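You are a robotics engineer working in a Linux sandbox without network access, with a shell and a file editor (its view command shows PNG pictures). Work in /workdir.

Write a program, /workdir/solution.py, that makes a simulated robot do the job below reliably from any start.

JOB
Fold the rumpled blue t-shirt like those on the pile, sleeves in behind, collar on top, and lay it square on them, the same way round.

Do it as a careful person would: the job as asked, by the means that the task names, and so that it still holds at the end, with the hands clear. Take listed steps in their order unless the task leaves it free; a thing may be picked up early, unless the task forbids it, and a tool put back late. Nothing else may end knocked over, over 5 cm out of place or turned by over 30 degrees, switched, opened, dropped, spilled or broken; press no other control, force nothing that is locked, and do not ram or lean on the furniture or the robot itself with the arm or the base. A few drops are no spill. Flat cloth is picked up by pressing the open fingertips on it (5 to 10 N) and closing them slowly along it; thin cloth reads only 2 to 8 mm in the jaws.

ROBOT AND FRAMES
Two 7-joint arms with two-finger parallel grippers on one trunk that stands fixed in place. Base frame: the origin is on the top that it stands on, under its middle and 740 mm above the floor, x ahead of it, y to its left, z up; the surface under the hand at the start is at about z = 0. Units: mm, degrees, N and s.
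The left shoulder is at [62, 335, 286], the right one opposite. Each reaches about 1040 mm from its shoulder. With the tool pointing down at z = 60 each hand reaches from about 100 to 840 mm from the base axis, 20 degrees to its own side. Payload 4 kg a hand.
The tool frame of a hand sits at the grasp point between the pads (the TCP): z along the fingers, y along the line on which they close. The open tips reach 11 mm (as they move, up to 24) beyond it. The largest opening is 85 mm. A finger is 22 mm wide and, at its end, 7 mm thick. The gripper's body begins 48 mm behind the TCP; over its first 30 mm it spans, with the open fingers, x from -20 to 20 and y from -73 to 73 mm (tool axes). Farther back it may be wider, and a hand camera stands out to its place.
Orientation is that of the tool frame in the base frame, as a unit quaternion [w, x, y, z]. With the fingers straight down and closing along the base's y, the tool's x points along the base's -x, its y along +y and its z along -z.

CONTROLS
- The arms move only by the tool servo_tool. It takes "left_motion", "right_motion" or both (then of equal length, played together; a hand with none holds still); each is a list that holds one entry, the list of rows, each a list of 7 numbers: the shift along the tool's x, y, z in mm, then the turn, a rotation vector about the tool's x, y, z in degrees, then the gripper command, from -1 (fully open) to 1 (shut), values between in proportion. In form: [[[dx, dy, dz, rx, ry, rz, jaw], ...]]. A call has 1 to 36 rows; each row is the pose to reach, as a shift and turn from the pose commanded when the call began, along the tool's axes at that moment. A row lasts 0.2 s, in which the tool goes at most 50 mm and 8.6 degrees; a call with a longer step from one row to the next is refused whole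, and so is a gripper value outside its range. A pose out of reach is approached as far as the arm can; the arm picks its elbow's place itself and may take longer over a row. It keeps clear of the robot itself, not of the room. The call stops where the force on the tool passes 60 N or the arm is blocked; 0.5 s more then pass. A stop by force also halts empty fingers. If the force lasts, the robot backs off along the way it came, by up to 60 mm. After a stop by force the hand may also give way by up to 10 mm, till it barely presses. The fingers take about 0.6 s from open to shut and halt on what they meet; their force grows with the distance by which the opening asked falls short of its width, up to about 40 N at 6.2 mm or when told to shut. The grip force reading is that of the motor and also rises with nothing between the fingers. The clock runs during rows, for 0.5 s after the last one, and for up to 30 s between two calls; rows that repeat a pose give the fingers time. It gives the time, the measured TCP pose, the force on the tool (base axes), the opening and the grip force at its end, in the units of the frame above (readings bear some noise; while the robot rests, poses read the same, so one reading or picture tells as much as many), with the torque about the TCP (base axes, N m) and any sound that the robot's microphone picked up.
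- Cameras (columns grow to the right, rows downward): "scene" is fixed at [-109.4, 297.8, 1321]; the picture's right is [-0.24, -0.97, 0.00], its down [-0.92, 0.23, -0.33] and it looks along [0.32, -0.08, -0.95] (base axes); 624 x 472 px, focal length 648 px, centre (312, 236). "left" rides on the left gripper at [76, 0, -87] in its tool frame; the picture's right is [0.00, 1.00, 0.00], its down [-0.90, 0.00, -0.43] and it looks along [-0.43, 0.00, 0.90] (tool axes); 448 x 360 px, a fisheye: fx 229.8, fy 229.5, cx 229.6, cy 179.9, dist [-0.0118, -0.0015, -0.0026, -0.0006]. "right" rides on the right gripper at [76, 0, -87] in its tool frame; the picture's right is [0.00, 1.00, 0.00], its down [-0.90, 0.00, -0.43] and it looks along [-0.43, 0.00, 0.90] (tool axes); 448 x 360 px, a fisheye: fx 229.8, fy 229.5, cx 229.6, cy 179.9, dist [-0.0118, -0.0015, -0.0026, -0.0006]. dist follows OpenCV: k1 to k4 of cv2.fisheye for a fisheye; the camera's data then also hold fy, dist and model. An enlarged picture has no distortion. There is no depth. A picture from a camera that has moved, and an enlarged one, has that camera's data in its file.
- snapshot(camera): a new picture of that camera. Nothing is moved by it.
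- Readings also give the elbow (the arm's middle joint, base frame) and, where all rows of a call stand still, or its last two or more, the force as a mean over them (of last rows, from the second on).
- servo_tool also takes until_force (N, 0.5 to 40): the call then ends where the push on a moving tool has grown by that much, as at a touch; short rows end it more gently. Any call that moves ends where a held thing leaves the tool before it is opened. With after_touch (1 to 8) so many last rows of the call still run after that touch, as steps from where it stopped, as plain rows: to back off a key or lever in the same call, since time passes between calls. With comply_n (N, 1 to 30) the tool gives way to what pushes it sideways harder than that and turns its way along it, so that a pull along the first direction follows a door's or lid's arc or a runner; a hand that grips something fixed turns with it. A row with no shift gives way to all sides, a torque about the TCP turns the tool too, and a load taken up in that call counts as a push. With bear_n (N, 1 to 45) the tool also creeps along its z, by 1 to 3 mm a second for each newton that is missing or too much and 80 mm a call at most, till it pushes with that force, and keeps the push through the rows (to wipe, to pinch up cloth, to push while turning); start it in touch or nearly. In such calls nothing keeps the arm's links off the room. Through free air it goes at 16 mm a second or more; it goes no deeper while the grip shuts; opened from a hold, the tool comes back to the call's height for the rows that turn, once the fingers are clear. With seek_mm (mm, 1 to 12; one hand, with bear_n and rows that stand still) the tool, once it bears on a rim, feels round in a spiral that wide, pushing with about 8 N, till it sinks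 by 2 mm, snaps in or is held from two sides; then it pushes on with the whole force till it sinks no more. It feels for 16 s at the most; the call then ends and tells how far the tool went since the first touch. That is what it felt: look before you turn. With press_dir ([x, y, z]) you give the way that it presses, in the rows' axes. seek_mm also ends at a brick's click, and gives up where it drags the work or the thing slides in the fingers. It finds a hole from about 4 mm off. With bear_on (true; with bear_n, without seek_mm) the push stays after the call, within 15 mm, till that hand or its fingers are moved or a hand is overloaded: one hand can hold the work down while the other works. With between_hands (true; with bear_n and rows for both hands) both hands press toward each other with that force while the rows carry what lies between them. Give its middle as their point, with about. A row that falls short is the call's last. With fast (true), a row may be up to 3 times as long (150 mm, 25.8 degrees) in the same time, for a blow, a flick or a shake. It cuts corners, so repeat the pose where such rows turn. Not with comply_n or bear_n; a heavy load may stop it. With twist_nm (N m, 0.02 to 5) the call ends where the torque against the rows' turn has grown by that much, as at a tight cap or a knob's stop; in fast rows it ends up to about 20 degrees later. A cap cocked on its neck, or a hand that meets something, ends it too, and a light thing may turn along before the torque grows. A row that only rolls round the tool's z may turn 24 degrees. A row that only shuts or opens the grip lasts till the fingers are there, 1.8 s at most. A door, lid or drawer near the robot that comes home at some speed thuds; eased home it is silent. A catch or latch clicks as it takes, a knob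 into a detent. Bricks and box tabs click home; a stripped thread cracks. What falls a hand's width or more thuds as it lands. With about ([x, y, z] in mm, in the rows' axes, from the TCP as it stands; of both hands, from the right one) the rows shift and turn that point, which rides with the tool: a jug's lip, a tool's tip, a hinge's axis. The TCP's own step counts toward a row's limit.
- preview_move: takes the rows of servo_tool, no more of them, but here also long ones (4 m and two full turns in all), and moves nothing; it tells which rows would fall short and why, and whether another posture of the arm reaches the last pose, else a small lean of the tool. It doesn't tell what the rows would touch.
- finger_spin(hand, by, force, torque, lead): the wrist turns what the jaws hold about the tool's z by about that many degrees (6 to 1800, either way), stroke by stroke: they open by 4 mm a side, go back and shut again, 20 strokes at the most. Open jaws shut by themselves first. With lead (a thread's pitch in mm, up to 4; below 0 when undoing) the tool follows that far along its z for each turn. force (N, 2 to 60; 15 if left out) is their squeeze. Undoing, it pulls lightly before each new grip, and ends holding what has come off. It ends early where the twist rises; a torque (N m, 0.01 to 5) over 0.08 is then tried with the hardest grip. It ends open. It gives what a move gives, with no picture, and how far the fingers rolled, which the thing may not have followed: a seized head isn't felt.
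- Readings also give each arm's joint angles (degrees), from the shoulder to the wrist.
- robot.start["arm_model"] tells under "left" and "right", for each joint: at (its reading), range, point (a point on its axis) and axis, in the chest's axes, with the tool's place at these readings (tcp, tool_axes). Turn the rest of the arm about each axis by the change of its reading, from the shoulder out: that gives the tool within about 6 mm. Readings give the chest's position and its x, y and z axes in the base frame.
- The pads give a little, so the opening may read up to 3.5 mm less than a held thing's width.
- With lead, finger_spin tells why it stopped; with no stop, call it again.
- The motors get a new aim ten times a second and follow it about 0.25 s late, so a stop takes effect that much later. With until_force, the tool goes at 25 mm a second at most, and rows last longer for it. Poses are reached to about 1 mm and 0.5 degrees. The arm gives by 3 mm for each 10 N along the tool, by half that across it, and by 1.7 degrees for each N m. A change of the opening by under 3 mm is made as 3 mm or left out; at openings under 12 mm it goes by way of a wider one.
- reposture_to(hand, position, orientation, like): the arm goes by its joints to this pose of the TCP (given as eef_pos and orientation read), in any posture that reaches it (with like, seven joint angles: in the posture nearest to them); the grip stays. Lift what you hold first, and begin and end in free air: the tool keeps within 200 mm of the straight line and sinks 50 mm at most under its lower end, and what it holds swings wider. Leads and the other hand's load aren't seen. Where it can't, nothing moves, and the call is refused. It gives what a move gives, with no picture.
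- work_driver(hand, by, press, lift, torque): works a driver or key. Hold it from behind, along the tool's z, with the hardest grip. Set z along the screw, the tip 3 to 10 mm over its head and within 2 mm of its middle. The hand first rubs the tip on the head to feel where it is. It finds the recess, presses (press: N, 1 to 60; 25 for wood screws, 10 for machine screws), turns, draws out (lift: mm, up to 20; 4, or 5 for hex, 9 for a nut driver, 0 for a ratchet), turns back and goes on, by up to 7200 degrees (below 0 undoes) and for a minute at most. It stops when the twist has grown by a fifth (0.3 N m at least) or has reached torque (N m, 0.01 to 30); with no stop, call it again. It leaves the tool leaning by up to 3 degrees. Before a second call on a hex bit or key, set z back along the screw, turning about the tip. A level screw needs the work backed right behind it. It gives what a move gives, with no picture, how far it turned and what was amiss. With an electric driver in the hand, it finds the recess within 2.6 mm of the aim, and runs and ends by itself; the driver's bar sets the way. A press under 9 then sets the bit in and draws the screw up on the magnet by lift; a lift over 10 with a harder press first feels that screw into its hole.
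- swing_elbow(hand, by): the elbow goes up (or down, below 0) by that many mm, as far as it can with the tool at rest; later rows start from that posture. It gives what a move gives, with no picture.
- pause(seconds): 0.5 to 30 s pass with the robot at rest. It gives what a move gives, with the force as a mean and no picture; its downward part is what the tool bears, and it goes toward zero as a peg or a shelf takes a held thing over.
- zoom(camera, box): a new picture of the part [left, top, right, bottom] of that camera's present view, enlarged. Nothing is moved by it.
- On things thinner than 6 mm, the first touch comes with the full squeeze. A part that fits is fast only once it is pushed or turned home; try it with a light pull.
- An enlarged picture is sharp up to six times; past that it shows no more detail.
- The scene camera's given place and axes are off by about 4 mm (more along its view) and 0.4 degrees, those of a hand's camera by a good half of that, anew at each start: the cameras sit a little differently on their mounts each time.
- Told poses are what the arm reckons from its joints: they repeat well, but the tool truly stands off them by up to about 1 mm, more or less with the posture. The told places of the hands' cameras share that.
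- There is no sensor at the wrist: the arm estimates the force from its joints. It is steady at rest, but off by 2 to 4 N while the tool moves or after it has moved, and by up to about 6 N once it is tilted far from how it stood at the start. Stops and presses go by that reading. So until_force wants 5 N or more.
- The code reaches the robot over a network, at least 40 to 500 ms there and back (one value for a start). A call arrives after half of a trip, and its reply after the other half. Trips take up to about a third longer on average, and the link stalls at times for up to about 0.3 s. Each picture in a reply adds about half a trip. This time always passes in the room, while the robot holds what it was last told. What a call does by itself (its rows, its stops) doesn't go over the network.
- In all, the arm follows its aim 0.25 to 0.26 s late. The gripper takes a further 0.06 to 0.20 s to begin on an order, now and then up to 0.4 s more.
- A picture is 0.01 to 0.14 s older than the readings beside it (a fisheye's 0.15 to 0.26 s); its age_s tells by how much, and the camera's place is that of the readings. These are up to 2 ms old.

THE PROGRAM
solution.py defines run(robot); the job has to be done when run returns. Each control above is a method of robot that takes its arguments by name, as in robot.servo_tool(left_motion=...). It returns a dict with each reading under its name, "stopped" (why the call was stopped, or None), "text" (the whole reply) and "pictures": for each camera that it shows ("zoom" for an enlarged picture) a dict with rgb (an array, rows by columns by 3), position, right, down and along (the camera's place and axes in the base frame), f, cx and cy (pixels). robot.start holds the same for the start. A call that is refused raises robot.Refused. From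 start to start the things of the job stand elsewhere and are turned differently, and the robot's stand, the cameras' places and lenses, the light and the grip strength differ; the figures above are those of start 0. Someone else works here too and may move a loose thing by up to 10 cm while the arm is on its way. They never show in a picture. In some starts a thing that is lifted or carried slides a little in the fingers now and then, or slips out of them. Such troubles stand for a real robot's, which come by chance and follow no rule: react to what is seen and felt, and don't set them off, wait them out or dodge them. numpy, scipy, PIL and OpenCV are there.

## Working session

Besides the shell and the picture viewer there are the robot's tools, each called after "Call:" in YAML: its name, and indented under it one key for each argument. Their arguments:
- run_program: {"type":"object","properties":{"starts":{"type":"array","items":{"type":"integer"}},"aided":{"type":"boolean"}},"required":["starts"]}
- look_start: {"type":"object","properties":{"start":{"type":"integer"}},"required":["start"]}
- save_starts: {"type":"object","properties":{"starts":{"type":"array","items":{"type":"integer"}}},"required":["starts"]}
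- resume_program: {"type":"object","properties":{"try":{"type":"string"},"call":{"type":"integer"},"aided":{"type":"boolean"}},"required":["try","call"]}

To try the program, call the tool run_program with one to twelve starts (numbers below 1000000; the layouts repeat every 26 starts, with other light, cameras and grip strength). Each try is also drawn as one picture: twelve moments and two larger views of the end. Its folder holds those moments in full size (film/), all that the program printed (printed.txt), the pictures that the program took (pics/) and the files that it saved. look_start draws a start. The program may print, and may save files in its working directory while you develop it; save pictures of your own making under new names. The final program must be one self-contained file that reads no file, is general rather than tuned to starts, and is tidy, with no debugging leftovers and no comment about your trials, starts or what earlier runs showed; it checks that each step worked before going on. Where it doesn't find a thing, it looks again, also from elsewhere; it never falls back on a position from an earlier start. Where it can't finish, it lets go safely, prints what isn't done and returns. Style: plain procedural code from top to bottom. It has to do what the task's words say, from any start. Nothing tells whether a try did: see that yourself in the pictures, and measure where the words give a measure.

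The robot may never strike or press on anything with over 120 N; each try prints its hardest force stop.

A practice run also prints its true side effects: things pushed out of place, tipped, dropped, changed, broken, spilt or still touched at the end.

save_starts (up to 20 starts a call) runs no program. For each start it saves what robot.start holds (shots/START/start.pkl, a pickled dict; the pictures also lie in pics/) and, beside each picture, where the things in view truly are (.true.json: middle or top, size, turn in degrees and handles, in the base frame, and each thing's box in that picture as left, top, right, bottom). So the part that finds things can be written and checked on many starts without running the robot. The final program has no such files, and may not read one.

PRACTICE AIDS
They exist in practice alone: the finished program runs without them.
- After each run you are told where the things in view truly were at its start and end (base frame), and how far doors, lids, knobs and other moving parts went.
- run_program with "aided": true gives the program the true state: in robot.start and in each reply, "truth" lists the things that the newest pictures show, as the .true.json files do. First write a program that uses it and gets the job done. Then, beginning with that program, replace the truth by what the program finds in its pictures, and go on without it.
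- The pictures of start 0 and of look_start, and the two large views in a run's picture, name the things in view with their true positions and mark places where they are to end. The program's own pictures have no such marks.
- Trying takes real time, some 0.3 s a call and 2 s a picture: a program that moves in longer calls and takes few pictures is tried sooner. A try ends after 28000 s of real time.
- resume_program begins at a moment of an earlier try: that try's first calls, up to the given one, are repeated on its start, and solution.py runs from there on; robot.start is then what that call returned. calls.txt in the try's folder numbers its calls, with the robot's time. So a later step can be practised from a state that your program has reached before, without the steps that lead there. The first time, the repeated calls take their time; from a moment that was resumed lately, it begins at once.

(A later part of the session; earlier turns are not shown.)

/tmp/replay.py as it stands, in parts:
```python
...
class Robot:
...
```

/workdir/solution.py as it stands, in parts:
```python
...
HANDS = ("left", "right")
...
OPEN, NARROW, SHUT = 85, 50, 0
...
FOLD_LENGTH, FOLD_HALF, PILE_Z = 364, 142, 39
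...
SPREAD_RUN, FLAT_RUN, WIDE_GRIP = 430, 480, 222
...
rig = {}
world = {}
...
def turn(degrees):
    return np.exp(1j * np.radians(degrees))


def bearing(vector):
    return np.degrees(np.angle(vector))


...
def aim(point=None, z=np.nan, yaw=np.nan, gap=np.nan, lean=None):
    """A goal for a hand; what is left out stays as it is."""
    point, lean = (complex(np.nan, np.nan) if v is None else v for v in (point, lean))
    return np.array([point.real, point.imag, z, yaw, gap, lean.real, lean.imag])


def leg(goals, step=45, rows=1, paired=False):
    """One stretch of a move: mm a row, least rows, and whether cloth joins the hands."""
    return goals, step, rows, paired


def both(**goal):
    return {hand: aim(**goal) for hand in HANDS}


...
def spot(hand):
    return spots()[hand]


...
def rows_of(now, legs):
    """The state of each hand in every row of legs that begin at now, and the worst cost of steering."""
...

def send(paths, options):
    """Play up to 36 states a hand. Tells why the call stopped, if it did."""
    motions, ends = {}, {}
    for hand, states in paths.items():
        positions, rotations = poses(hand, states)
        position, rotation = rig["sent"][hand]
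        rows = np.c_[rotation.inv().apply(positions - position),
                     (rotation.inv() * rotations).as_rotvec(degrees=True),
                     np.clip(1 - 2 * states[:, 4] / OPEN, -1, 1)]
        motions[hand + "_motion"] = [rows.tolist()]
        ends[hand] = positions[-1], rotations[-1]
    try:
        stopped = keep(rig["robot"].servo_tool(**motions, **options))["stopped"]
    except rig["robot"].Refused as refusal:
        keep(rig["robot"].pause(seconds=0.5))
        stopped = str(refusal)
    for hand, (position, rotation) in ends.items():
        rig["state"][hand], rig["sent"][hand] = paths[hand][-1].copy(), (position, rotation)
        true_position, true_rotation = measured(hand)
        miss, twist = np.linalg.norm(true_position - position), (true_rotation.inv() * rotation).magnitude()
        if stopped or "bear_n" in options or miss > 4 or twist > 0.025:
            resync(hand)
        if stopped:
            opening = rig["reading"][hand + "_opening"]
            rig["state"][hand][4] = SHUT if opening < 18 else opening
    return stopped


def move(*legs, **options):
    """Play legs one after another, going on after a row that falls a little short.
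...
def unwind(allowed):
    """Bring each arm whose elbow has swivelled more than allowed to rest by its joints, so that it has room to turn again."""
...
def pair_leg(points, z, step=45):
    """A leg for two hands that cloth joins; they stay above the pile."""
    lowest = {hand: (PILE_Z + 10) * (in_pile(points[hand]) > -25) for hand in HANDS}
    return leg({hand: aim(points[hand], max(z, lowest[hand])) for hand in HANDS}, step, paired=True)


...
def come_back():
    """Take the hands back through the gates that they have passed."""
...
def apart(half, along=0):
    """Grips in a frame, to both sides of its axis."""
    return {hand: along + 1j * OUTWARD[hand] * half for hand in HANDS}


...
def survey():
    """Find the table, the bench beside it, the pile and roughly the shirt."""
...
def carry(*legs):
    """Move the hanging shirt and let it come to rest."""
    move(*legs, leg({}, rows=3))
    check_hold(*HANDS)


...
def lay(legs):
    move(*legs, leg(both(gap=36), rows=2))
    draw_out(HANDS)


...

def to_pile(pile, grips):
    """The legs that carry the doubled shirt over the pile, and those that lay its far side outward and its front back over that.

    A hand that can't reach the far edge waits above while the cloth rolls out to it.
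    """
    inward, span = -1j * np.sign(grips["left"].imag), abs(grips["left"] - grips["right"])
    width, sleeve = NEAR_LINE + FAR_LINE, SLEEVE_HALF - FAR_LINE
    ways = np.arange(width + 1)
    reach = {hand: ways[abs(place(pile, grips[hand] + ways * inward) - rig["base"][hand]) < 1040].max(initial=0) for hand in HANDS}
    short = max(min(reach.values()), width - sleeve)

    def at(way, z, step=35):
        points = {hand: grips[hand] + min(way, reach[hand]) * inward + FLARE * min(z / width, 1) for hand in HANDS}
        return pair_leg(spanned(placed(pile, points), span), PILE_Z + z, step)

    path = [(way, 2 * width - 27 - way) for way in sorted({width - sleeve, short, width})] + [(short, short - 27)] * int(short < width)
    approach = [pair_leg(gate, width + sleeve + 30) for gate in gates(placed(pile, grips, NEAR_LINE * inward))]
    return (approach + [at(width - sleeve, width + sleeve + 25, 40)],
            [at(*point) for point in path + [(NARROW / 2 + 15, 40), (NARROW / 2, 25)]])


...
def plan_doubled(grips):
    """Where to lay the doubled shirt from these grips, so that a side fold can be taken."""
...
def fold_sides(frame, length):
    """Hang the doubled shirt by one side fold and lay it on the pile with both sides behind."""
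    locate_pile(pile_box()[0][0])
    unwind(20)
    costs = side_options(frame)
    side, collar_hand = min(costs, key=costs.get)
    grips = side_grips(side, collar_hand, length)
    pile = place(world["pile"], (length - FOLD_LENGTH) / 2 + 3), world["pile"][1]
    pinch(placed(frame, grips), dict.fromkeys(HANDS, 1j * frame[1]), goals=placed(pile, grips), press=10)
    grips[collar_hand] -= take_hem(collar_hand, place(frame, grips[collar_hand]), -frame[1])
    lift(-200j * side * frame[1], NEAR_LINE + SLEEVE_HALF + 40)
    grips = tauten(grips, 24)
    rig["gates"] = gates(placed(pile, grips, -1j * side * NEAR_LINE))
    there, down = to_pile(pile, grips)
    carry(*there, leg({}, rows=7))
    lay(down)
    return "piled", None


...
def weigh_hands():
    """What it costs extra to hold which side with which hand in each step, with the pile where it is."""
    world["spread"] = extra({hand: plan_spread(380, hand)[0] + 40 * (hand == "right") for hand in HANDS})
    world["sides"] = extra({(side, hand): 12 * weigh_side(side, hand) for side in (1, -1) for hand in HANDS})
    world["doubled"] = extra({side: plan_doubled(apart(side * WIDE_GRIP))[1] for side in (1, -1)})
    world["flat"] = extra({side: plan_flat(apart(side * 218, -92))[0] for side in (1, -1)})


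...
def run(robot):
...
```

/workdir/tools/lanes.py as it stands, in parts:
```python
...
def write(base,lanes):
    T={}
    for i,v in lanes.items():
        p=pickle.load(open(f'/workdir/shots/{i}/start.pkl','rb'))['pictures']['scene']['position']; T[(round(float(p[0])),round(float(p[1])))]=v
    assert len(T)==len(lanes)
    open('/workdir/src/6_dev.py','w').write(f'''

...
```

```bash
cd /workdir && cp final_v1.py v2.py && python3 - <<'EOF'
s = open('v2.py').read()
def rep(a, b):
    global s
    assert s.count(a) == 1, (s.count(a), a)
    s = s.replace(a, b)
rep('''def send(paths, options):
    """Play up to 36 states a hand. Tells why the call stopped, if it did."""
    motions, ends = {}, {}
''', '''def motions_of(paths):
    """The rows of a call for up to 36 states a hand, and the poses at which they end."""
    motions, ends = {}, {}
''')
rep('''        ends[hand] = positions[-1], rotations[-1]
    try:
''', '''        ends[hand] = positions[-1], rotations[-1]
    return motions, ends


def reachable(legs):
    """Whether both arms would get through the first call of legs."""
    paths, _ = rows_of(rig["state"], legs)
    motions, _ = motions_of({hand: path[:36] for hand, path in paths.items()})
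    try:
        return "short" not in rig["robot"].preview_move(**motions)["text"]
    except rig["robot"].Refused:
        return False


def send(paths, options):
    """Play up to 36 states a hand. Tells why the call stopped, if it did."""
    motions, ends = motions_of(paths)
    try:
''')
rep('''        if stopped:
            opening = rig["reading"][hand + "_opening"]
''', '''        if stopped or "out of reach" in rig["reading"]["text"]:
            opening = rig["reading"][hand + "_opening"]
''')
rep('''def to_pile(pile, grips):''', '''def to_pile(pile, grips, spare=0):''')
rep('''    A hand that can't reach the far edge waits above while the cloth rolls out to it.
''', '''    A hand that can't reach the far edge, or is to spare the last mm, waits above while the cloth rolls out to it.
''')
rep('''    ways = np.arange(width + 1)
''', '''    ways = np.arange(width + 1 - spare)
''')
rep('''    there, down = to_pile(pile, grips)
    carry(*there, leg({}, rows=7))
    lay(down)
''', '''    carry(*to_pile(pile, grips)[0], leg({}, rows=7))
    ways_down = [to_pile(pile, grips, spare)[1] for spare in (0, 30, 60, 90)]
    lay(next(filter(reachable, ways_down), ways_down[0]))
''')
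open('v2.py', 'w').write(s)
EOF
cat > harness.py <<'EOF'


# ---- dry-run harness (development only)
def ri(a):
    a = np.asarray(a)
    if np.iscomplexobj(a): a = np.stack([a.real, a.imag], -1)
    return str(np.round(a).astype(int).tolist()).replace(" ", "")
def log(*a):
    with open("log.txt", "a") as f: print(*a, file=f)
DRY = {"hold": False}
def holds(hand):
    return DRY["hold"] and rig["state"][hand][4] == SHUT
def keep(reply):
    r = rig["reading"] = {**rig["reading"], **reply}
    log("  t", r["t"], "real %.0f" % (time.monotonic() - rig["began"]), r.get("stopped") or "",
        *[f"{h[0]}{ri(r[h + '_eef_pos'])} o{r[h + '_opening']} J{ri(r[h + '_joint angles'])}" for h in HANDS],
        [l[:260] for l in r["text"].splitlines() if "out of reach" in l])
    return reply
def gather(points, approach, press=7, shifts=None):
    move(*approach, leg({hand: aim(z=95) for hand in points}, 70), leg({hand: aim(gap=SHUT) for hand in points}, rows=2))
    DRY["hold"] = True
def take_hem(hand, point, way):
    return DRY["hem"]
def lift(shift, z):
    move(leg(both(z=110), 35), pair_leg({hand: spot(hand) + shift for hand in HANDS}, z, 60))
def reachable(legs):
    paths, worst = rows_of(rig["state"], legs)
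    motions, _ = motions_of({hand: path[:36] for hand, path in paths.items()})
    reply = rig["robot"].preview_move(**motions)
    log("PREVIEW", len(paths["left"]), "worst %.0f" % worst, {k: v for k, v in reply.items() if k not in ("pictures",) and "_" not in k})
    DRY["previews"].append(reply["text"])
    return False
def job():
    import traceback
    survey()
    weigh_hands()
    log("pile", ri(world["pile"][0]), bearing(world["pile"][1]), world["sides"], world["doubled"])
    rng = np.random.default_rng(int(abs(world["pile"][0]) * 1000))
    for k in range(4):
        side = min(world["doubled"], key=world["doubled"].get) * (1 if k < 3 else -1)
        frame, _ = plan_doubled(apart(side * WIDE_GRIP))
        frame = frame[0] + complex(*rng.normal(size=2)) * 12, frame[1] * turn(rng.normal() * 3)
        DRY.update(hem=0, previews=[], hold=False)
        log("ROUND", k, ri(frame[0]), round(bearing(frame[1])))
        try:
            fold_sides(frame, FOLD_LENGTH + rng.uniform(-20, 12))
            log("LAID")
            DRY["hold"] = False
            come_back()
        except RuntimeError as trouble:
            log("TROUBLE", trouble, {h: rig["state"][h][4] for h in HANDS})
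            try:
                come_back()
                log("CAME BACK")
            except RuntimeError as trouble:
                log("TROUBLE BACK", trouble)
            DRY["hold"] = False
            move(leg(both(gap=NARROW), rows=2))
        except Exception:
            log(traceback.format_exc())
            break
        rig["gates"] = []
        unwind(0)
        if time.monotonic() - rig["began"] > 330:
            break
    raise ValueError("end of the dry run")
EOF
cat v2.py harness.py > solution.py && python3 -m py_compile solution.py && cat > /tmp/dry.py <<'EOF'
import sys, os
sys.path[:0]=['/tmp','/workdir','/workdir/tools']
import replay, solution as S
os.chdir('/tmp'); open('log.txt','w')
r=replay.Robot('/workdir/runs/021_start104',104)
r.preview_move=lambda **k: {'text':'ok'}
S.locate_pile_real=S.locate_pile
def lp(c):
    if 'pile' not in S.world: S.locate_pile_real(c)
S.locate_pile=lp
try: S.run(r)
except ValueError as e: print(e)
print(''.join(l[:170].rstrip()+'\n' for l in open('log.txt').readlines()[-22:]))
EOF
python3 /tmp/dry.py | tail -26
```

```text
snap right 016_right.png [ 1. -1. -0.]
snap right 018_right.png [ 1. -2. -0.]
end of the dry run
  t 119.6 real 22  l[-73,-204,87] o36.0 J[80,44,-33,97,32,35,-77] r[-235,-17,88] o36.0 J[-4,-64,-95,106,-66,78,56] []
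  t 121.4 real 22  l[-67,-193,223] o36.0 J[78,32,-40,88,25,56,-73] r[-236,-17,224] o36.0 J[-2,-54,-85,94,-52,91,47] []
LAID
  t 124.8 real 22  l[307,-67,424] o36.0 J[45,24,-24,57,11,101,-83] r[73,-153,424] o36.0 J[59,-19,-15,99,-5,99,123] []
  t 128.8 real 22  l[406,530,424] o36.0 J[-30,12,0,71,0,97,0] r[73,-153,424] o36.0 J[59,-19,-15,99,-5,99,123] []
  t 132.8 real 22  l[406,530,424] o36.0 J[-30,12,0,71,0,97,0] r[406,-530,424] o36.0 J[-30,12,0,71,0,97,0] []
ROUND 3 [299,239] 130
  t 137.0 real 22  l[264,50,119] o5.5 J[29,25,-32,120,21,40,-25] r[405,-116,118] o5.5 J[22,34,-34,111,46,55,46] []
  t 139.8 real 23  l[411,182,561] o5.5 J[-7,5,-34,57,4,104,24] r[553,2,559] o5.5 J[21,31,-45,27,32,100,88] []
  t 141.2 real 23  l[403,191,561] o5.5 J[-8,3,-33,58,3,104,26] r[561,-7,559] o5.5 J[21,32,-44,27,32,100,89] []
  t 149.2 real 23  l[-142,-251,574] o5.5 J[45,35,-88,70,13,49,115] r[-306,-80,584] o5.5 J[6,-23,-84,48,-47,112,-130] []
  t 151.8 real 23  l[-142,-251,574] o5.5 J[45,35,-88,70,13,49,115] r[-306,-80,584] o5.5 J[6,-23,-84,48,-47,112,-130] []
PREVIEW 24 worst 3 {'text': 'ok'}
PREVIEW 26 worst 2 {'text': 'ok'}
PREVIEW 22 worst 3 {'text': 'ok'}
PREVIEW 21 worst 2 {'text': 'ok'}
  t 157.8 real 26  l[-83,-191,87] o36.0 J[74,47,-44,98,41,38,95] r[-243,-7,88] o36.0 J[-7,-58,-104,103,-60,72,-90] []
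  t 159.6 real 27  l[-76,-181,223] o36.0 J[71,36,-52,89,32,58,100] r[-243,-8,224] o36.0 J[-2,-48,-93,94,-47,83,-98] []
LAID
  t 163.0 real 27  l[305,-68,424] o36.0 J[37,26,-40,56,16,102,93] r[75,-152,424] o36.0 J[67,-18,-10,99,-3,99,-22] []
  t 167.0 real 27  l[406,530,424] o36.0 J[-30,12,0,71,0,97,0] r[75,-152,424] o36.0 J[67,-18,-10,99,-3,99,-22] []
  t 171.0 real 27  l[406,530,424] o36.0 J[-30,12,0,71,0,97,0] r[406,-530,424] o36.0 J[-30,12,0,71,0,97,0] []
```

Call:
run_program:
  starts: [104,78,26,107,113,40,92,73,76]
  aided: true

```text
start 104: the program crashed; ended at 151 s after 50 calls; force stops 0; side effects: none; picture: runs/022_start104/film.png
truly, at the start (base frame, mm): blue t-shirt middle [232.0, 141.0, 45.0], its own corners (two of the hem, then the upper outer ends) [[221.0, 144.0, 55.0], [229.0, 54.0, 1.0], [214.0, 121.0, 1.0], [356.0, 121.0, 1.0]], the middle of its top edge [269.0, 130.0, 4.0], 13% lying open
truly, at the end (base frame, mm): blue t-shirt middle [-345.0, -101.0, 62.0], its own corners (two of the hem, then the upper outer ends) [[-380.0, -179.0, 86.0], [-400.0, -164.0, 41.0], [-321.0, -79.0, 40.0], [-359.0, -23.0, 55.0]], the middle of its top edge [-342.0, -64.0, 43.0], 15% lying open; sanding stone middle [721.0, -340.0, 177.0], turned 50.0 degrees
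Traceback (most recent call last):
  File "solution.py", line 1612, in run
    undone = job()
  File "solution.py", line 1681, in job
    raise ValueError("end of the dry run")
ValueError: end of the dry run

start 78: the program crashed; ended at 101 s after 32 calls; force stops 0; side effects: none; picture: runs/022_start78/film.png
truly, at the start (base frame, mm): blue t-shirt middle [232.0, 141.0, 45.0], its own corners (two of the hem, then the upper outer ends) [[221.0, 144.0, 55.0], [229.0, 54.0, 1.0], [214.0, 121.0, 1.0], [356.0, 121.0, 1.0]], the middle of its top edge [269.0, 130.0, 4.0], 13% lying open
truly, at the end (base frame, mm): blue t-shirt middle [-359.0, -84.0, 50.0], its own corners (two of the hem, then the upper outer ends) [[-390.0, -136.0, 104.0], [-368.0, -156.0, 41.0], [-349.0, -40.0, 1.0], [-316.0, -83.0, 50.0]], the middle of its top edge [-333.0, -50.0, 33.0], 18% lying open; sanding stone middle [721.0, -340.0, 177.0], turned 50.0 degrees
Traceback (most recent call last):
  File "solution.py", line 1612, in run
    undone = job()
  File "solution.py", line 1681, in job
    raise ValueError("end of the dry run")
ValueError: end of the dry run

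start 26: the program crashed; ended at 163 s after 50 calls; force stops 0; side effects: none; picture: runs/022_start26/film.png
truly, at the start (base frame, mm): blue t-shirt middle [232.0, 141.0, 45.0], its own corners (two of the hem, then the upper outer ends) [[221.0, 144.0, 55.0], [229.0, 54.0, 1.0], [214.0, 121.0, 1.0], [356.0, 121.0, 1.0]], the middle of its top edge [269.0, 130.0, 4.0], 13% lying open
truly, at the end (base frame, mm): blue t-shirt middle [-359.0, -93.0, 54.0], its own corners (two of the hem, then the upper outer ends) [[-400.0, -158.0, 90.0], [-414.0, -175.0, 40.0], [-365.0, -51.0, 1.0], [-314.0, -72.0, 46.0]], the middle of its top edge [-353.0, -54.0, 17.0], 15% lying open; sanding stone middle [721.0, -340.0, 177.0], turned 50.0 degrees
Traceback (most recent call last):
  File "solution.py", line 1612, in run
    undone = job()
  File "solution.py", line 1681, in job
    raise ValueError("end of the dry run")
ValueError: end of the dry run

start 107: the program crashed; ended at 156 s after 50 calls; force stops 0; side effects: none; picture: runs/022_start107/film.png
truly, at the start (base frame, mm): blue t-shirt middle [169.0, 120.0, 45.0], its own corners (two of the hem, then the upper outer ends) [[158.0, 124.0, 55.0], [166.0, 34.0, 2.0], [151.0, 100.0, 1.0], [293.0, 100.0, 1.0]], the middle of its top edge [206.0, 109.0, 4.0], 13% lying open
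truly, at the end (base frame, mm): blue t-shirt middle [-127.0, -224.0, 62.0], its own corners (two of the hem, then the upper outer ends) [[-124.0, -236.0, 98.0], [-281.0, -255.0, 43.0], [-43.0, -95.0, 1.0], [-40.0, -246.0, 51.0]], the middle of its top edge [-49.0, -284.0, 2.0], 18% lying open; sanding stone middle [650.0, -340.0, 177.0], turned 50.0 degrees; layout dye pad middle [742.0, -488.0, 176.0], turned 105.0 degrees
Traceback (most recent call last):
  File "solution.py", line 1612, in run
    undone = job()
  File "solution.py", line 1681, in job
    raise ValueError("end of the dry run")
ValueError: end of the dry run

start 113: the program crashed; ended at 220 s after 68 calls; force stops 0; side effects: none; picture: runs/022_start113/film.png
truly, at the start (base frame, mm): blue t-shirt middle [172.0, 158.0, 45.0], its own corners (two of the hem, then the upper outer ends) [[167.0, 169.0, 55.0], [108.0, 100.0, 2.0], [145.0, 157.0, 1.0], [245.0, 55.0, 1.0]], the middle of its top edge [190.0, 124.0, 4.0], 13% lying open
truly, at the end (base frame, mm): blue t-shirt middle [172.0, 158.0, 45.0], its own corners (two of the hem, then the upper outer ends) [[167.0, 169.0, 55.0], [108.0, 100.0, 1.0], [145.0, 157.0, 1.0], [245.0, 55.0, 1.0]], the middle of its top edge [190.0, 124.0, 4.0], 13% lying open; sanding stone middle [650.0, -340.0, 177.0], turned 50.0 degrees; layout dye pad middle [742.0, -488.0, 176.0], turned 105.0 degrees
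Traceback (most recent call last):
  File "solution.py", line 1612, in run
    undone = job()
  File "solution.py", line 1681, in job
    raise ValueError("end of the dry run")
ValueError: end of the dry run

start 40: the program crashed; ended at 154 s after 51 calls; force stops 0; side effects: none; picture: runs/022_start40/film.png
truly, at the start (base frame, mm): blue t-shirt middle [203.0, 139.0, 45.0], its own corners (two of the hem, then the upper outer ends) [[194.0, 147.0, 55.0], [168.0, 60.0, 2.0], [179.0, 128.0, 1.0], [311.0, 75.0, 1.0]], the middle of its top edge [234.0, 115.0, 4.0], 13% lying open
truly, at the end (base frame, mm): blue t-shirt middle [-112.0, -231.0, 62.0], its own corners (two of the hem, then the upper outer ends) [[-202.0, -234.0, 97.0], [-250.0, -288.0, 42.0], [57.0, -91.0, 3.0], [-150.0, -280.0, 40.0]], the middle of its top edge [-16.0, -118.0, 20.0], 18% lying open; sanding stone middle [650.0, -340.0, 177.0], turned 50.0 degrees; layout dye pad middle [742.0, -488.0, 176.0], turned 105.0 degrees
Traceback (most recent call last):
  File "solution.py", line 1612, in run
    undone = job()
  File "solution.py", line 1681, in job
    raise ValueError("end of the dry run")
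ValueError: end of the dry run

start 92: the program crashed; ended at 218 s after 67 calls; force stops 0; side effects: none; picture: runs/022_start92/film.png
truly, at the start (base frame, mm): blue t-shirt middle [203.0, 139.0, 45.0], its own corners (two of the hem, then the upper outer ends) [[194.0, 147.0, 55.0], [168.0, 60.0, 2.0], [179.0, 128.0, 1.0], [311.0, 75.0, 1.0]], the middle of its top edge [234.0, 115.0, 4.0], 13% lying open
truly, at the end (base frame, mm): blue t-shirt middle [-101.0, -230.0, 63.0], its own corners (two of the hem, then the upper outer ends) [[-140.0, -225.0, 125.0], [-230.0, -356.0, 5.0], [-3.0, -121.0, 1.0], [-68.0, -291.0, 16.0]], the middle of its top edge [-18.0, -186.0, 39.0], 18% lying open; sanding stone middle [650.0, -340.0, 177.0], turned 50.0 degrees; layout dye pad middle [742.0, -488.0, 176.0], turned 105.0 degrees
Traceback (most recent call last):
  File "solution.py", line 1612, in run
    undone = job()
  File "solution.py", line 1681, in job
    raise ValueError("end of the dry run")
ValueError: end of the dry run

start 73: the program crashed; ended at 228 s after 71 calls; force stops 0; side effects: none; picture: runs/022_start73/film.png
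truly, at the start (base frame, mm): blue t-shirt middle [257.0, -150.0, 45.0], its own corners (two of the hem, then the upper outer ends) [[265.0, -140.0, 55.0], [178.0, -116.0, 2.0], [246.0, -126.0, 1.0], [194.0, -258.0, 1.0]], the middle of its top edge [234.0, -181.0, 4.0], 13% lying open
truly, at the end (base frame, mm): blue t-shirt middle [257.0, -150.0, 45.0], its own corners (two of the hem, then the upper outer ends) [[265.0, -140.0, 55.0], [178.0, -116.0, 2.0], [246.0, -126.0, 1.0], [194.0, -258.0, 1.0]], the middle of its top edge [234.0, -181.0, 4.0], 13% lying open
Traceback (most recent call last):
  File "solution.py", line 1612, in run
    undone = job()
  File "solution.py", line 1681, in job
    raise ValueError("end of the dry run")
ValueError: end of the dry run

start 76: the program crashed; ended at 185 s after 56 calls; force stops 0; side effects: none; picture: runs/022_start76/film.png
truly, at the start (base frame, mm): blue t-shirt middle [271.0, -133.0, 45.0], its own corners (two of the hem, then the upper outer ends) [[282.0, -127.0, 55.0], [208.0, -74.0, 2.0], [268.0, -107.0, 1.0], [174.0, -214.0, 1.0]], the middle of its top edge [239.0, -154.0, 4.0], 13% lying open
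truly, at the end (base frame, mm): blue t-shirt middle [287.0, -131.0, 40.0], its own corners (two of the hem, then the upper outer ends) [[232.0, -100.0, 36.0], [216.0, -47.0, 1.0], [269.0, -106.0, 1.0], [175.0, -219.0, 5.0]], the middle of its top edge [239.0, -154.0, 5.0], 13% lying open
Traceback (most recent call last):
  File "solution.py", line 1612, in run
    undone = job()
  File "solution.py", line 1681, in job
    raise ValueError("end of the dry run")
ValueError: end of the dry run
```

```bash
cd /workdir && cp final_v1.py solution.py && for s in 104 78 26; do echo "=== $s"; awk '/^ROUND/{p=1} p' runs/022_start$s/log.txt | grep -v "^  t.*\[\]$" | cut -c1-520; done
```

```text
=== 104
ROUND 0 [493,249] 46
PREVIEW 24 worst 1 {'stopped': None, 'text': 'every row is in reach', 'every row is in reach': '', 'truth': [{'name': 'blue t-shirt', 'centre': [232.0, 141.0, 45.0], 'corners': [[207.0, 240.0, 90.0], [132.0, 96.0, 1.0], [256.0, -18.0, 2.0], [377.0, 165.0, 1.0]], 'top_z': 133.0, 'own_corners': [[221.0, 144.0, 55.0], [229.0, 54.0, 1.0], [214.0, 121.0, 1.0], [356.0, 121.0, 1.0]], 'lies_open': 0.13, 'neck': [269.0, 130.0, 4.0]}]}
PREVIEW 25 worst 1 {'stopped': None, 'text': 'every row is in reach', 'every row is in reach': '', 'truth': [{'name': 'blue t-shirt', 'centre': [232.0, 141.0, 45.0], 'corners': [[207.0, 240.0, 90.0], [132.0, 96.0, 1.0], [256.0, -18.0, 2.0], [377.0, 165.0, 1.0]], 'top_z': 133.0, 'own_corners': [[221.0, 144.0, 55.0], [229.0, 54.0, 1.0], [214.0, 121.0, 1.0], [356.0, 121.0, 1.0]], 'lies_open': 0.13, 'neck': [269.0, 130.0, 4.0]}]}
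PREVIEW 22 worst 1 {'stopped': None, 'text': 'every row is in reach', 'every row is in reach': '', 'truth': [{'name': 'blue t-shirt', 'centre': [232.0, 141.0, 45.0], 'corners': [[207.0, 240.0, 90.0], [132.0, 96.0, 1.0], [256.0, -18.0, 2.0], [377.0, 165.0, 1.0]], 'top_z': 133.0, 'own_corners': [[221.0, 144.0, 55.0], [229.0, 54.0, 1.0], [214.0, 121.0, 1.0], [356.0, 121.0, 1.0]], 'lies_open': 0.13, 'neck': [269.0, 130.0, 4.0]}]}
PREVIEW 22 worst 1 {'stopped': None, 'text': 'every row is in reach', 'every row is in reach': '', 'truth': [{'name': 'blue t-shirt', 'centre': [232.0, 141.0, 45.0], 'corners': [[207.0, 240.0, 90.0], [132.0, 96.0, 1.0], [256.0, -18.0, 2.0], [377.0, 165.0, 1.0]], 'top_z': 133.0, 'own_corners': [[221.0, 144.0, 55.0], [229.0, 54.0, 1.0], [214.0, 121.0, 1.0], [356.0, 121.0, 1.0]], 'lies_open': 0.13, 'neck': [269.0, 130.0, 4.0]}]}
LAID
ROUND 1 [489,262] 48
PREVIEW 23 worst 1 {'stopped': None, 'text': 'every row is in reach', 'every row is in reach': '', 'truth': [{'name': 'blue t-shirt', 'centre': [-308.0, -78.0, 296.0], 'corners': [[-403.0, -75.0, 142.0], [-301.0, -192.0, 298.0], [-217.0, -120.0, 350.0], [-310.0, 23.0, 206.0]], 'top_z': 570.0, 'own_corners': [[-306.0, -103.0, 310.0], [-370.0, -121.0, 172.0], [-323.0, -83.0, 40.0], [-299.0, 0.0, 191.0]], 'lies_open': 0.07, 'neck': [-335.0, -93.0, 131.0]}]}
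PREVIEW 25 worst 2 {'stopped': None, 'text': 'left hand would fall short: row 9 (row 9: the arm would meet the other arm; short by 11.0 mm and 3.0 degrees; another posture of the arm reaches the last pose)', 'left hand would fall short': 'row 9 (row 9: the arm would meet the other arm; short by 11.0 mm and 3.0 degrees; another posture of the arm reaches the last pose)', 'truth': [{'name': 'blue t-shirt', 'centre': [-308.0, -78.0, 296.0], 'corners': [[-403.0, -75.0, 142.0], [-302.0, -192.0, 298.0], [-217.0, -120.0, 
PREVIEW 24 worst 1 {'stopped': None, 'text': 'left hand would fall short: row 9, 10 (row 9: the arm would meet the other arm; short by 9.0 mm and 2.0 degrees; another posture of the arm reaches the last pose)', 'left hand would fall short': 'row 9, 10 (row 9: the arm would meet the other arm; short by 9.0 mm and 2.0 degrees; another posture of the arm reaches the last pose)', 'truth': [{'name': 'blue t-shirt', 'centre': [-308.0, -78.0, 296.0], 'corners': [[-403.0, -75.0, 142.0], [-302.0, -192.0, 298.0], [-217.0, -1
PREVIEW 22 worst 1 {'stopped': None, 'text': 'left hand would fall short: row 9, 10 (row 9: the arm would meet the other arm; short by 20.0 mm and 2.0 degrees; another posture of the arm reaches the last pose)', 'left hand would fall short': 'row 9, 10 (row 9: the arm would meet the other arm; short by 20.0 mm and 2.0 degrees; another posture of the arm reaches the last pose)', 'truth': [{'name': 'blue t-shirt', 'centre': [-308.0, -78.0, 296.0], 'corners': [[-403.0, -75.0, 142.0], [-302.0, -192.0, 298.0], [-217.0, 
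LAID
=== 78
ROUND 0 [497,240] 40
PREVIEW 24 worst 2 {'stopped': None, 'text': 'left hand would fall short: row 9 (row 9: the arm would meet the other arm; short by 13.0 mm and 3.0 degrees; another posture of the arm reaches the last pose)', 'left hand would fall short': 'row 9 (row 9: the arm would meet the other arm; short by 13.0 mm and 3.0 degrees; another posture of the arm reaches the last pose)', 'truth': [{'name': 'blue t-shirt', 'centre': [-313.0, -72.0, 299.0], 'corners': [[-429.0, -49.0, 143.0], [-372.0, -133.0, 166.0], [-249.0, -163.0, 
PREVIEW 26 worst 2 {'stopped': None, 'text': 'left hand would fall short: row 9 (row 9: the arm would meet the other arm; short by 18.0 mm and 5.0 degrees; another posture of the arm reaches the last pose)', 'left hand would fall short': 'row 9 (row 9: the arm would meet the other arm; short by 18.0 mm and 5.0 degrees; another posture of the arm reaches the last pose)', 'truth': [{'name': 'blue t-shirt', 'centre': [-313.0, -72.0, 299.0], 'corners': [[-428.0, -49.0, 143.0], [-372.0, -133.0, 166.0], [-249.0, -163.0, 
PREVIEW 23 worst 1 {'stopped': None, 'text': 'left hand would fall short: row 10 (row 10: the arm would meet the other arm; short by 22.0 mm and 2.0 degrees; another posture of the arm reaches the last pose)', 'left hand would fall short': 'row 10 (row 10: the arm would meet the other arm; short by 22.0 mm and 2.0 degrees; another posture of the arm reaches the last pose)', 'truth': [{'name': 'blue t-shirt', 'centre': [-313.0, -72.0, 299.0], 'corners': [[-428.0, -49.0, 143.0], [-372.0, -133.0, 166.0], [-249.0, -163
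PREVIEW 21 worst 1 {'stopped': None, 'text': 'left hand would fall short: row 9 (row 9: the arm would meet the other arm; short by 12.0 mm and 1.0 degrees; another posture of the arm reaches the last pose)', 'left hand would fall short': 'row 9 (row 9: the arm would meet the other arm; short by 12.0 mm and 1.0 degrees; another posture of the arm reaches the last pose)', 'truth': [{'name': 'blue t-shirt', 'centre': [-313.0, -72.0, 299.0], 'corners': [[-428.0, -49.0, 143.0], [-372.0, -133.0, 166.0], [-249.0, -163.0, 
  t 76.1 real 507  l[-232,-340,392] o0.0 J[79,36,-50,75,24,29,-76] r[-411,-172,394] o3.2 J[17,-41,-90,64,-48,104,4] ['left hand out of reach, approached as far as the arm can: row 9 (row 9: the arm would meet the other arm; short by 13.0 mm and 3.0 degrees)']
LAID
=== 26
ROUND 0 [484,266] 35
PREVIEW 24 worst 1 {'stopped': None, 'text': 'every row is in reach', 'every row is in reach': '', 'truth': [{'name': 'blue t-shirt', 'centre': [232.0, 141.0, 45.0], 'corners': [[206.0, 240.0, 90.0], [132.0, 96.0, 1.0], [256.0, -18.0, 2.0], [377.0, 165.0, 1.0]], 'top_z': 133.0, 'own_corners': [[221.0, 144.0, 55.0], [229.0, 54.0, 1.0], [214.0, 121.0, 1.0], [356.0, 121.0, 1.0]], 'lies_open': 0.13, 'neck': [269.0, 130.0, 4.0]}]}
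PREVIEW 23 worst 1 {'stopped': None, 'text': 'every row is in reach', 'every row is in reach': '', 'truth': [{'name': 'blue t-shirt', 'centre': [232.0, 141.0, 45.0], 'corners': [[206.0, 240.0, 90.0], [132.0, 96.0, 1.0], [256.0, -18.0, 2.0], [377.0, 165.0, 1.0]], 'top_z': 133.0, 'own_corners': [[221.0, 144.0, 55.0], [229.0, 54.0, 1.0], [214.0, 121.0, 1.0], [356.0, 121.0, 1.0]], 'lies_open': 0.13, 'neck': [269.0, 130.0, 4.0]}]}
PREVIEW 23 worst 1 {'stopped': None, 'text': 'every row is in reach', 'every row is in reach': '', 'truth': [{'name': 'blue t-shirt', 'centre': [232.0, 141.0, 45.0], 'corners': [[206.0, 240.0, 90.0], [132.0, 96.0, 1.0], [256.0, -18.0, 2.0], [377.0, 165.0, 1.0]], 'top_z': 133.0, 'own_corners': [[221.0, 144.0, 55.0], [229.0, 54.0, 1.0], [214.0, 121.0, 1.0], [356.0, 121.0, 1.0]], 'lies_open': 0.13, 'neck': [269.0, 130.0, 4.0]}]}
PREVIEW 21 worst 1 {'stopped': None, 'text': 'every row is in reach', 'every row is in reach': '', 'truth': [{'name': 'blue t-shirt', 'centre': [232.0, 141.0, 45.0], 'corners': [[206.0, 240.0, 90.0], [132.0, 96.0, 1.0], [256.0, -18.0, 2.0], [377.0, 165.0, 1.0]], 'top_z': 133.0, 'own_corners': [[221.0, 144.0, 55.0], [229.0, 54.0, 1.0], [214.0, 121.0, 1.0], [356.0, 121.0, 1.0]], 'lies_open': 0.13, 'neck': [269.0, 130.0, 4.0]}]}
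LAID
ROUND 1 [511,273] 49
PREVIEW 24 worst 1 {'stopped': None, 'text': 'every row is in reach', 'every row is in reach': '', 'truth': [{'name': 'blue t-shirt', 'centre': [-316.0, -72.0, 298.0], 'corners': [[-414.0, -37.0, 231.0], [-303.0, -174.0, 312.0], [-224.0, -107.0, 455.0], [-259.0, 23.0, 79.0]], 'top_z': 572.0, 'own_corners': [[-319.0, -95.0, 334.0], [-385.0, -112.0, 188.0], [-357.0, -52.0, 29.0], [-243.0, -43.0, 176.0]], 'lies_open': 0.07, 'neck': [-358.0, -88.0, 128.0]}]}
PREVIEW 26 worst 2 {'stopped': None, 'text': 'every row is in reach', 'every row is in reach': '', 'truth': [{'name': 'blue t-shirt', 'centre': [-317.0, -70.0, 299.0], 'corners': [[-416.0, -39.0, 231.0], [-300.0, -173.0, 311.0], [-223.0, -105.0, 455.0], [-266.0, 31.0, 80.0]], 'top_z': 572.0, 'own_corners': [[-318.0, -93.0, 334.0], [-384.0, -112.0, 188.0], [-360.0, -48.0, 29.0], [-246.0, -37.0, 176.0]], 'lies_open': 0.07, 'neck': [-358.0, -86.0, 128.0]}]}
PREVIEW 24 worst 1 {'stopped': None, 'text': 'every row is in reach', 'every row is in reach': '', 'truth': [{'name': 'blue t-shirt', 'centre': [-317.0, -72.0, 298.0], 'corners': [[-415.0, -39.0, 231.0], [-301.0, -174.0, 312.0], [-223.0, -106.0, 455.0], [-263.0, 26.0, 79.0]], 'top_z': 572.0, 'own_corners': [[-319.0, -94.0, 334.0], [-384.0, -113.0, 188.0], [-359.0, -52.0, 29.0], [-245.0, -41.0, 176.0]], 'lies_open': 0.07, 'neck': [-358.0, -88.0, 128.0]}]}
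PREVIEW 22 worst 1 {'stopped': None, 'text': 'every row is in reach', 'every row is in reach': '', 'truth': [{'name': 'blue t-shirt', 'centre': [-316.0, -71.0, 298.0], 'corners': [[-415.0, -37.0, 231.0], [-301.0, -173.0, 311.0], [-223.0, -106.0, 455.0], [-262.0, 28.0, 80.0]], 'top_z': 572.0, 'own_corners': [[-319.0, -93.0, 334.0], [-384.0, -111.0, 188.0], [-358.0, -48.0, 29.0], [-245.0, -40.0, 176.0]], 'lies_open': 0.07, 'neck': [-358.0, -86.0, 128.0]}]}
LAID
```

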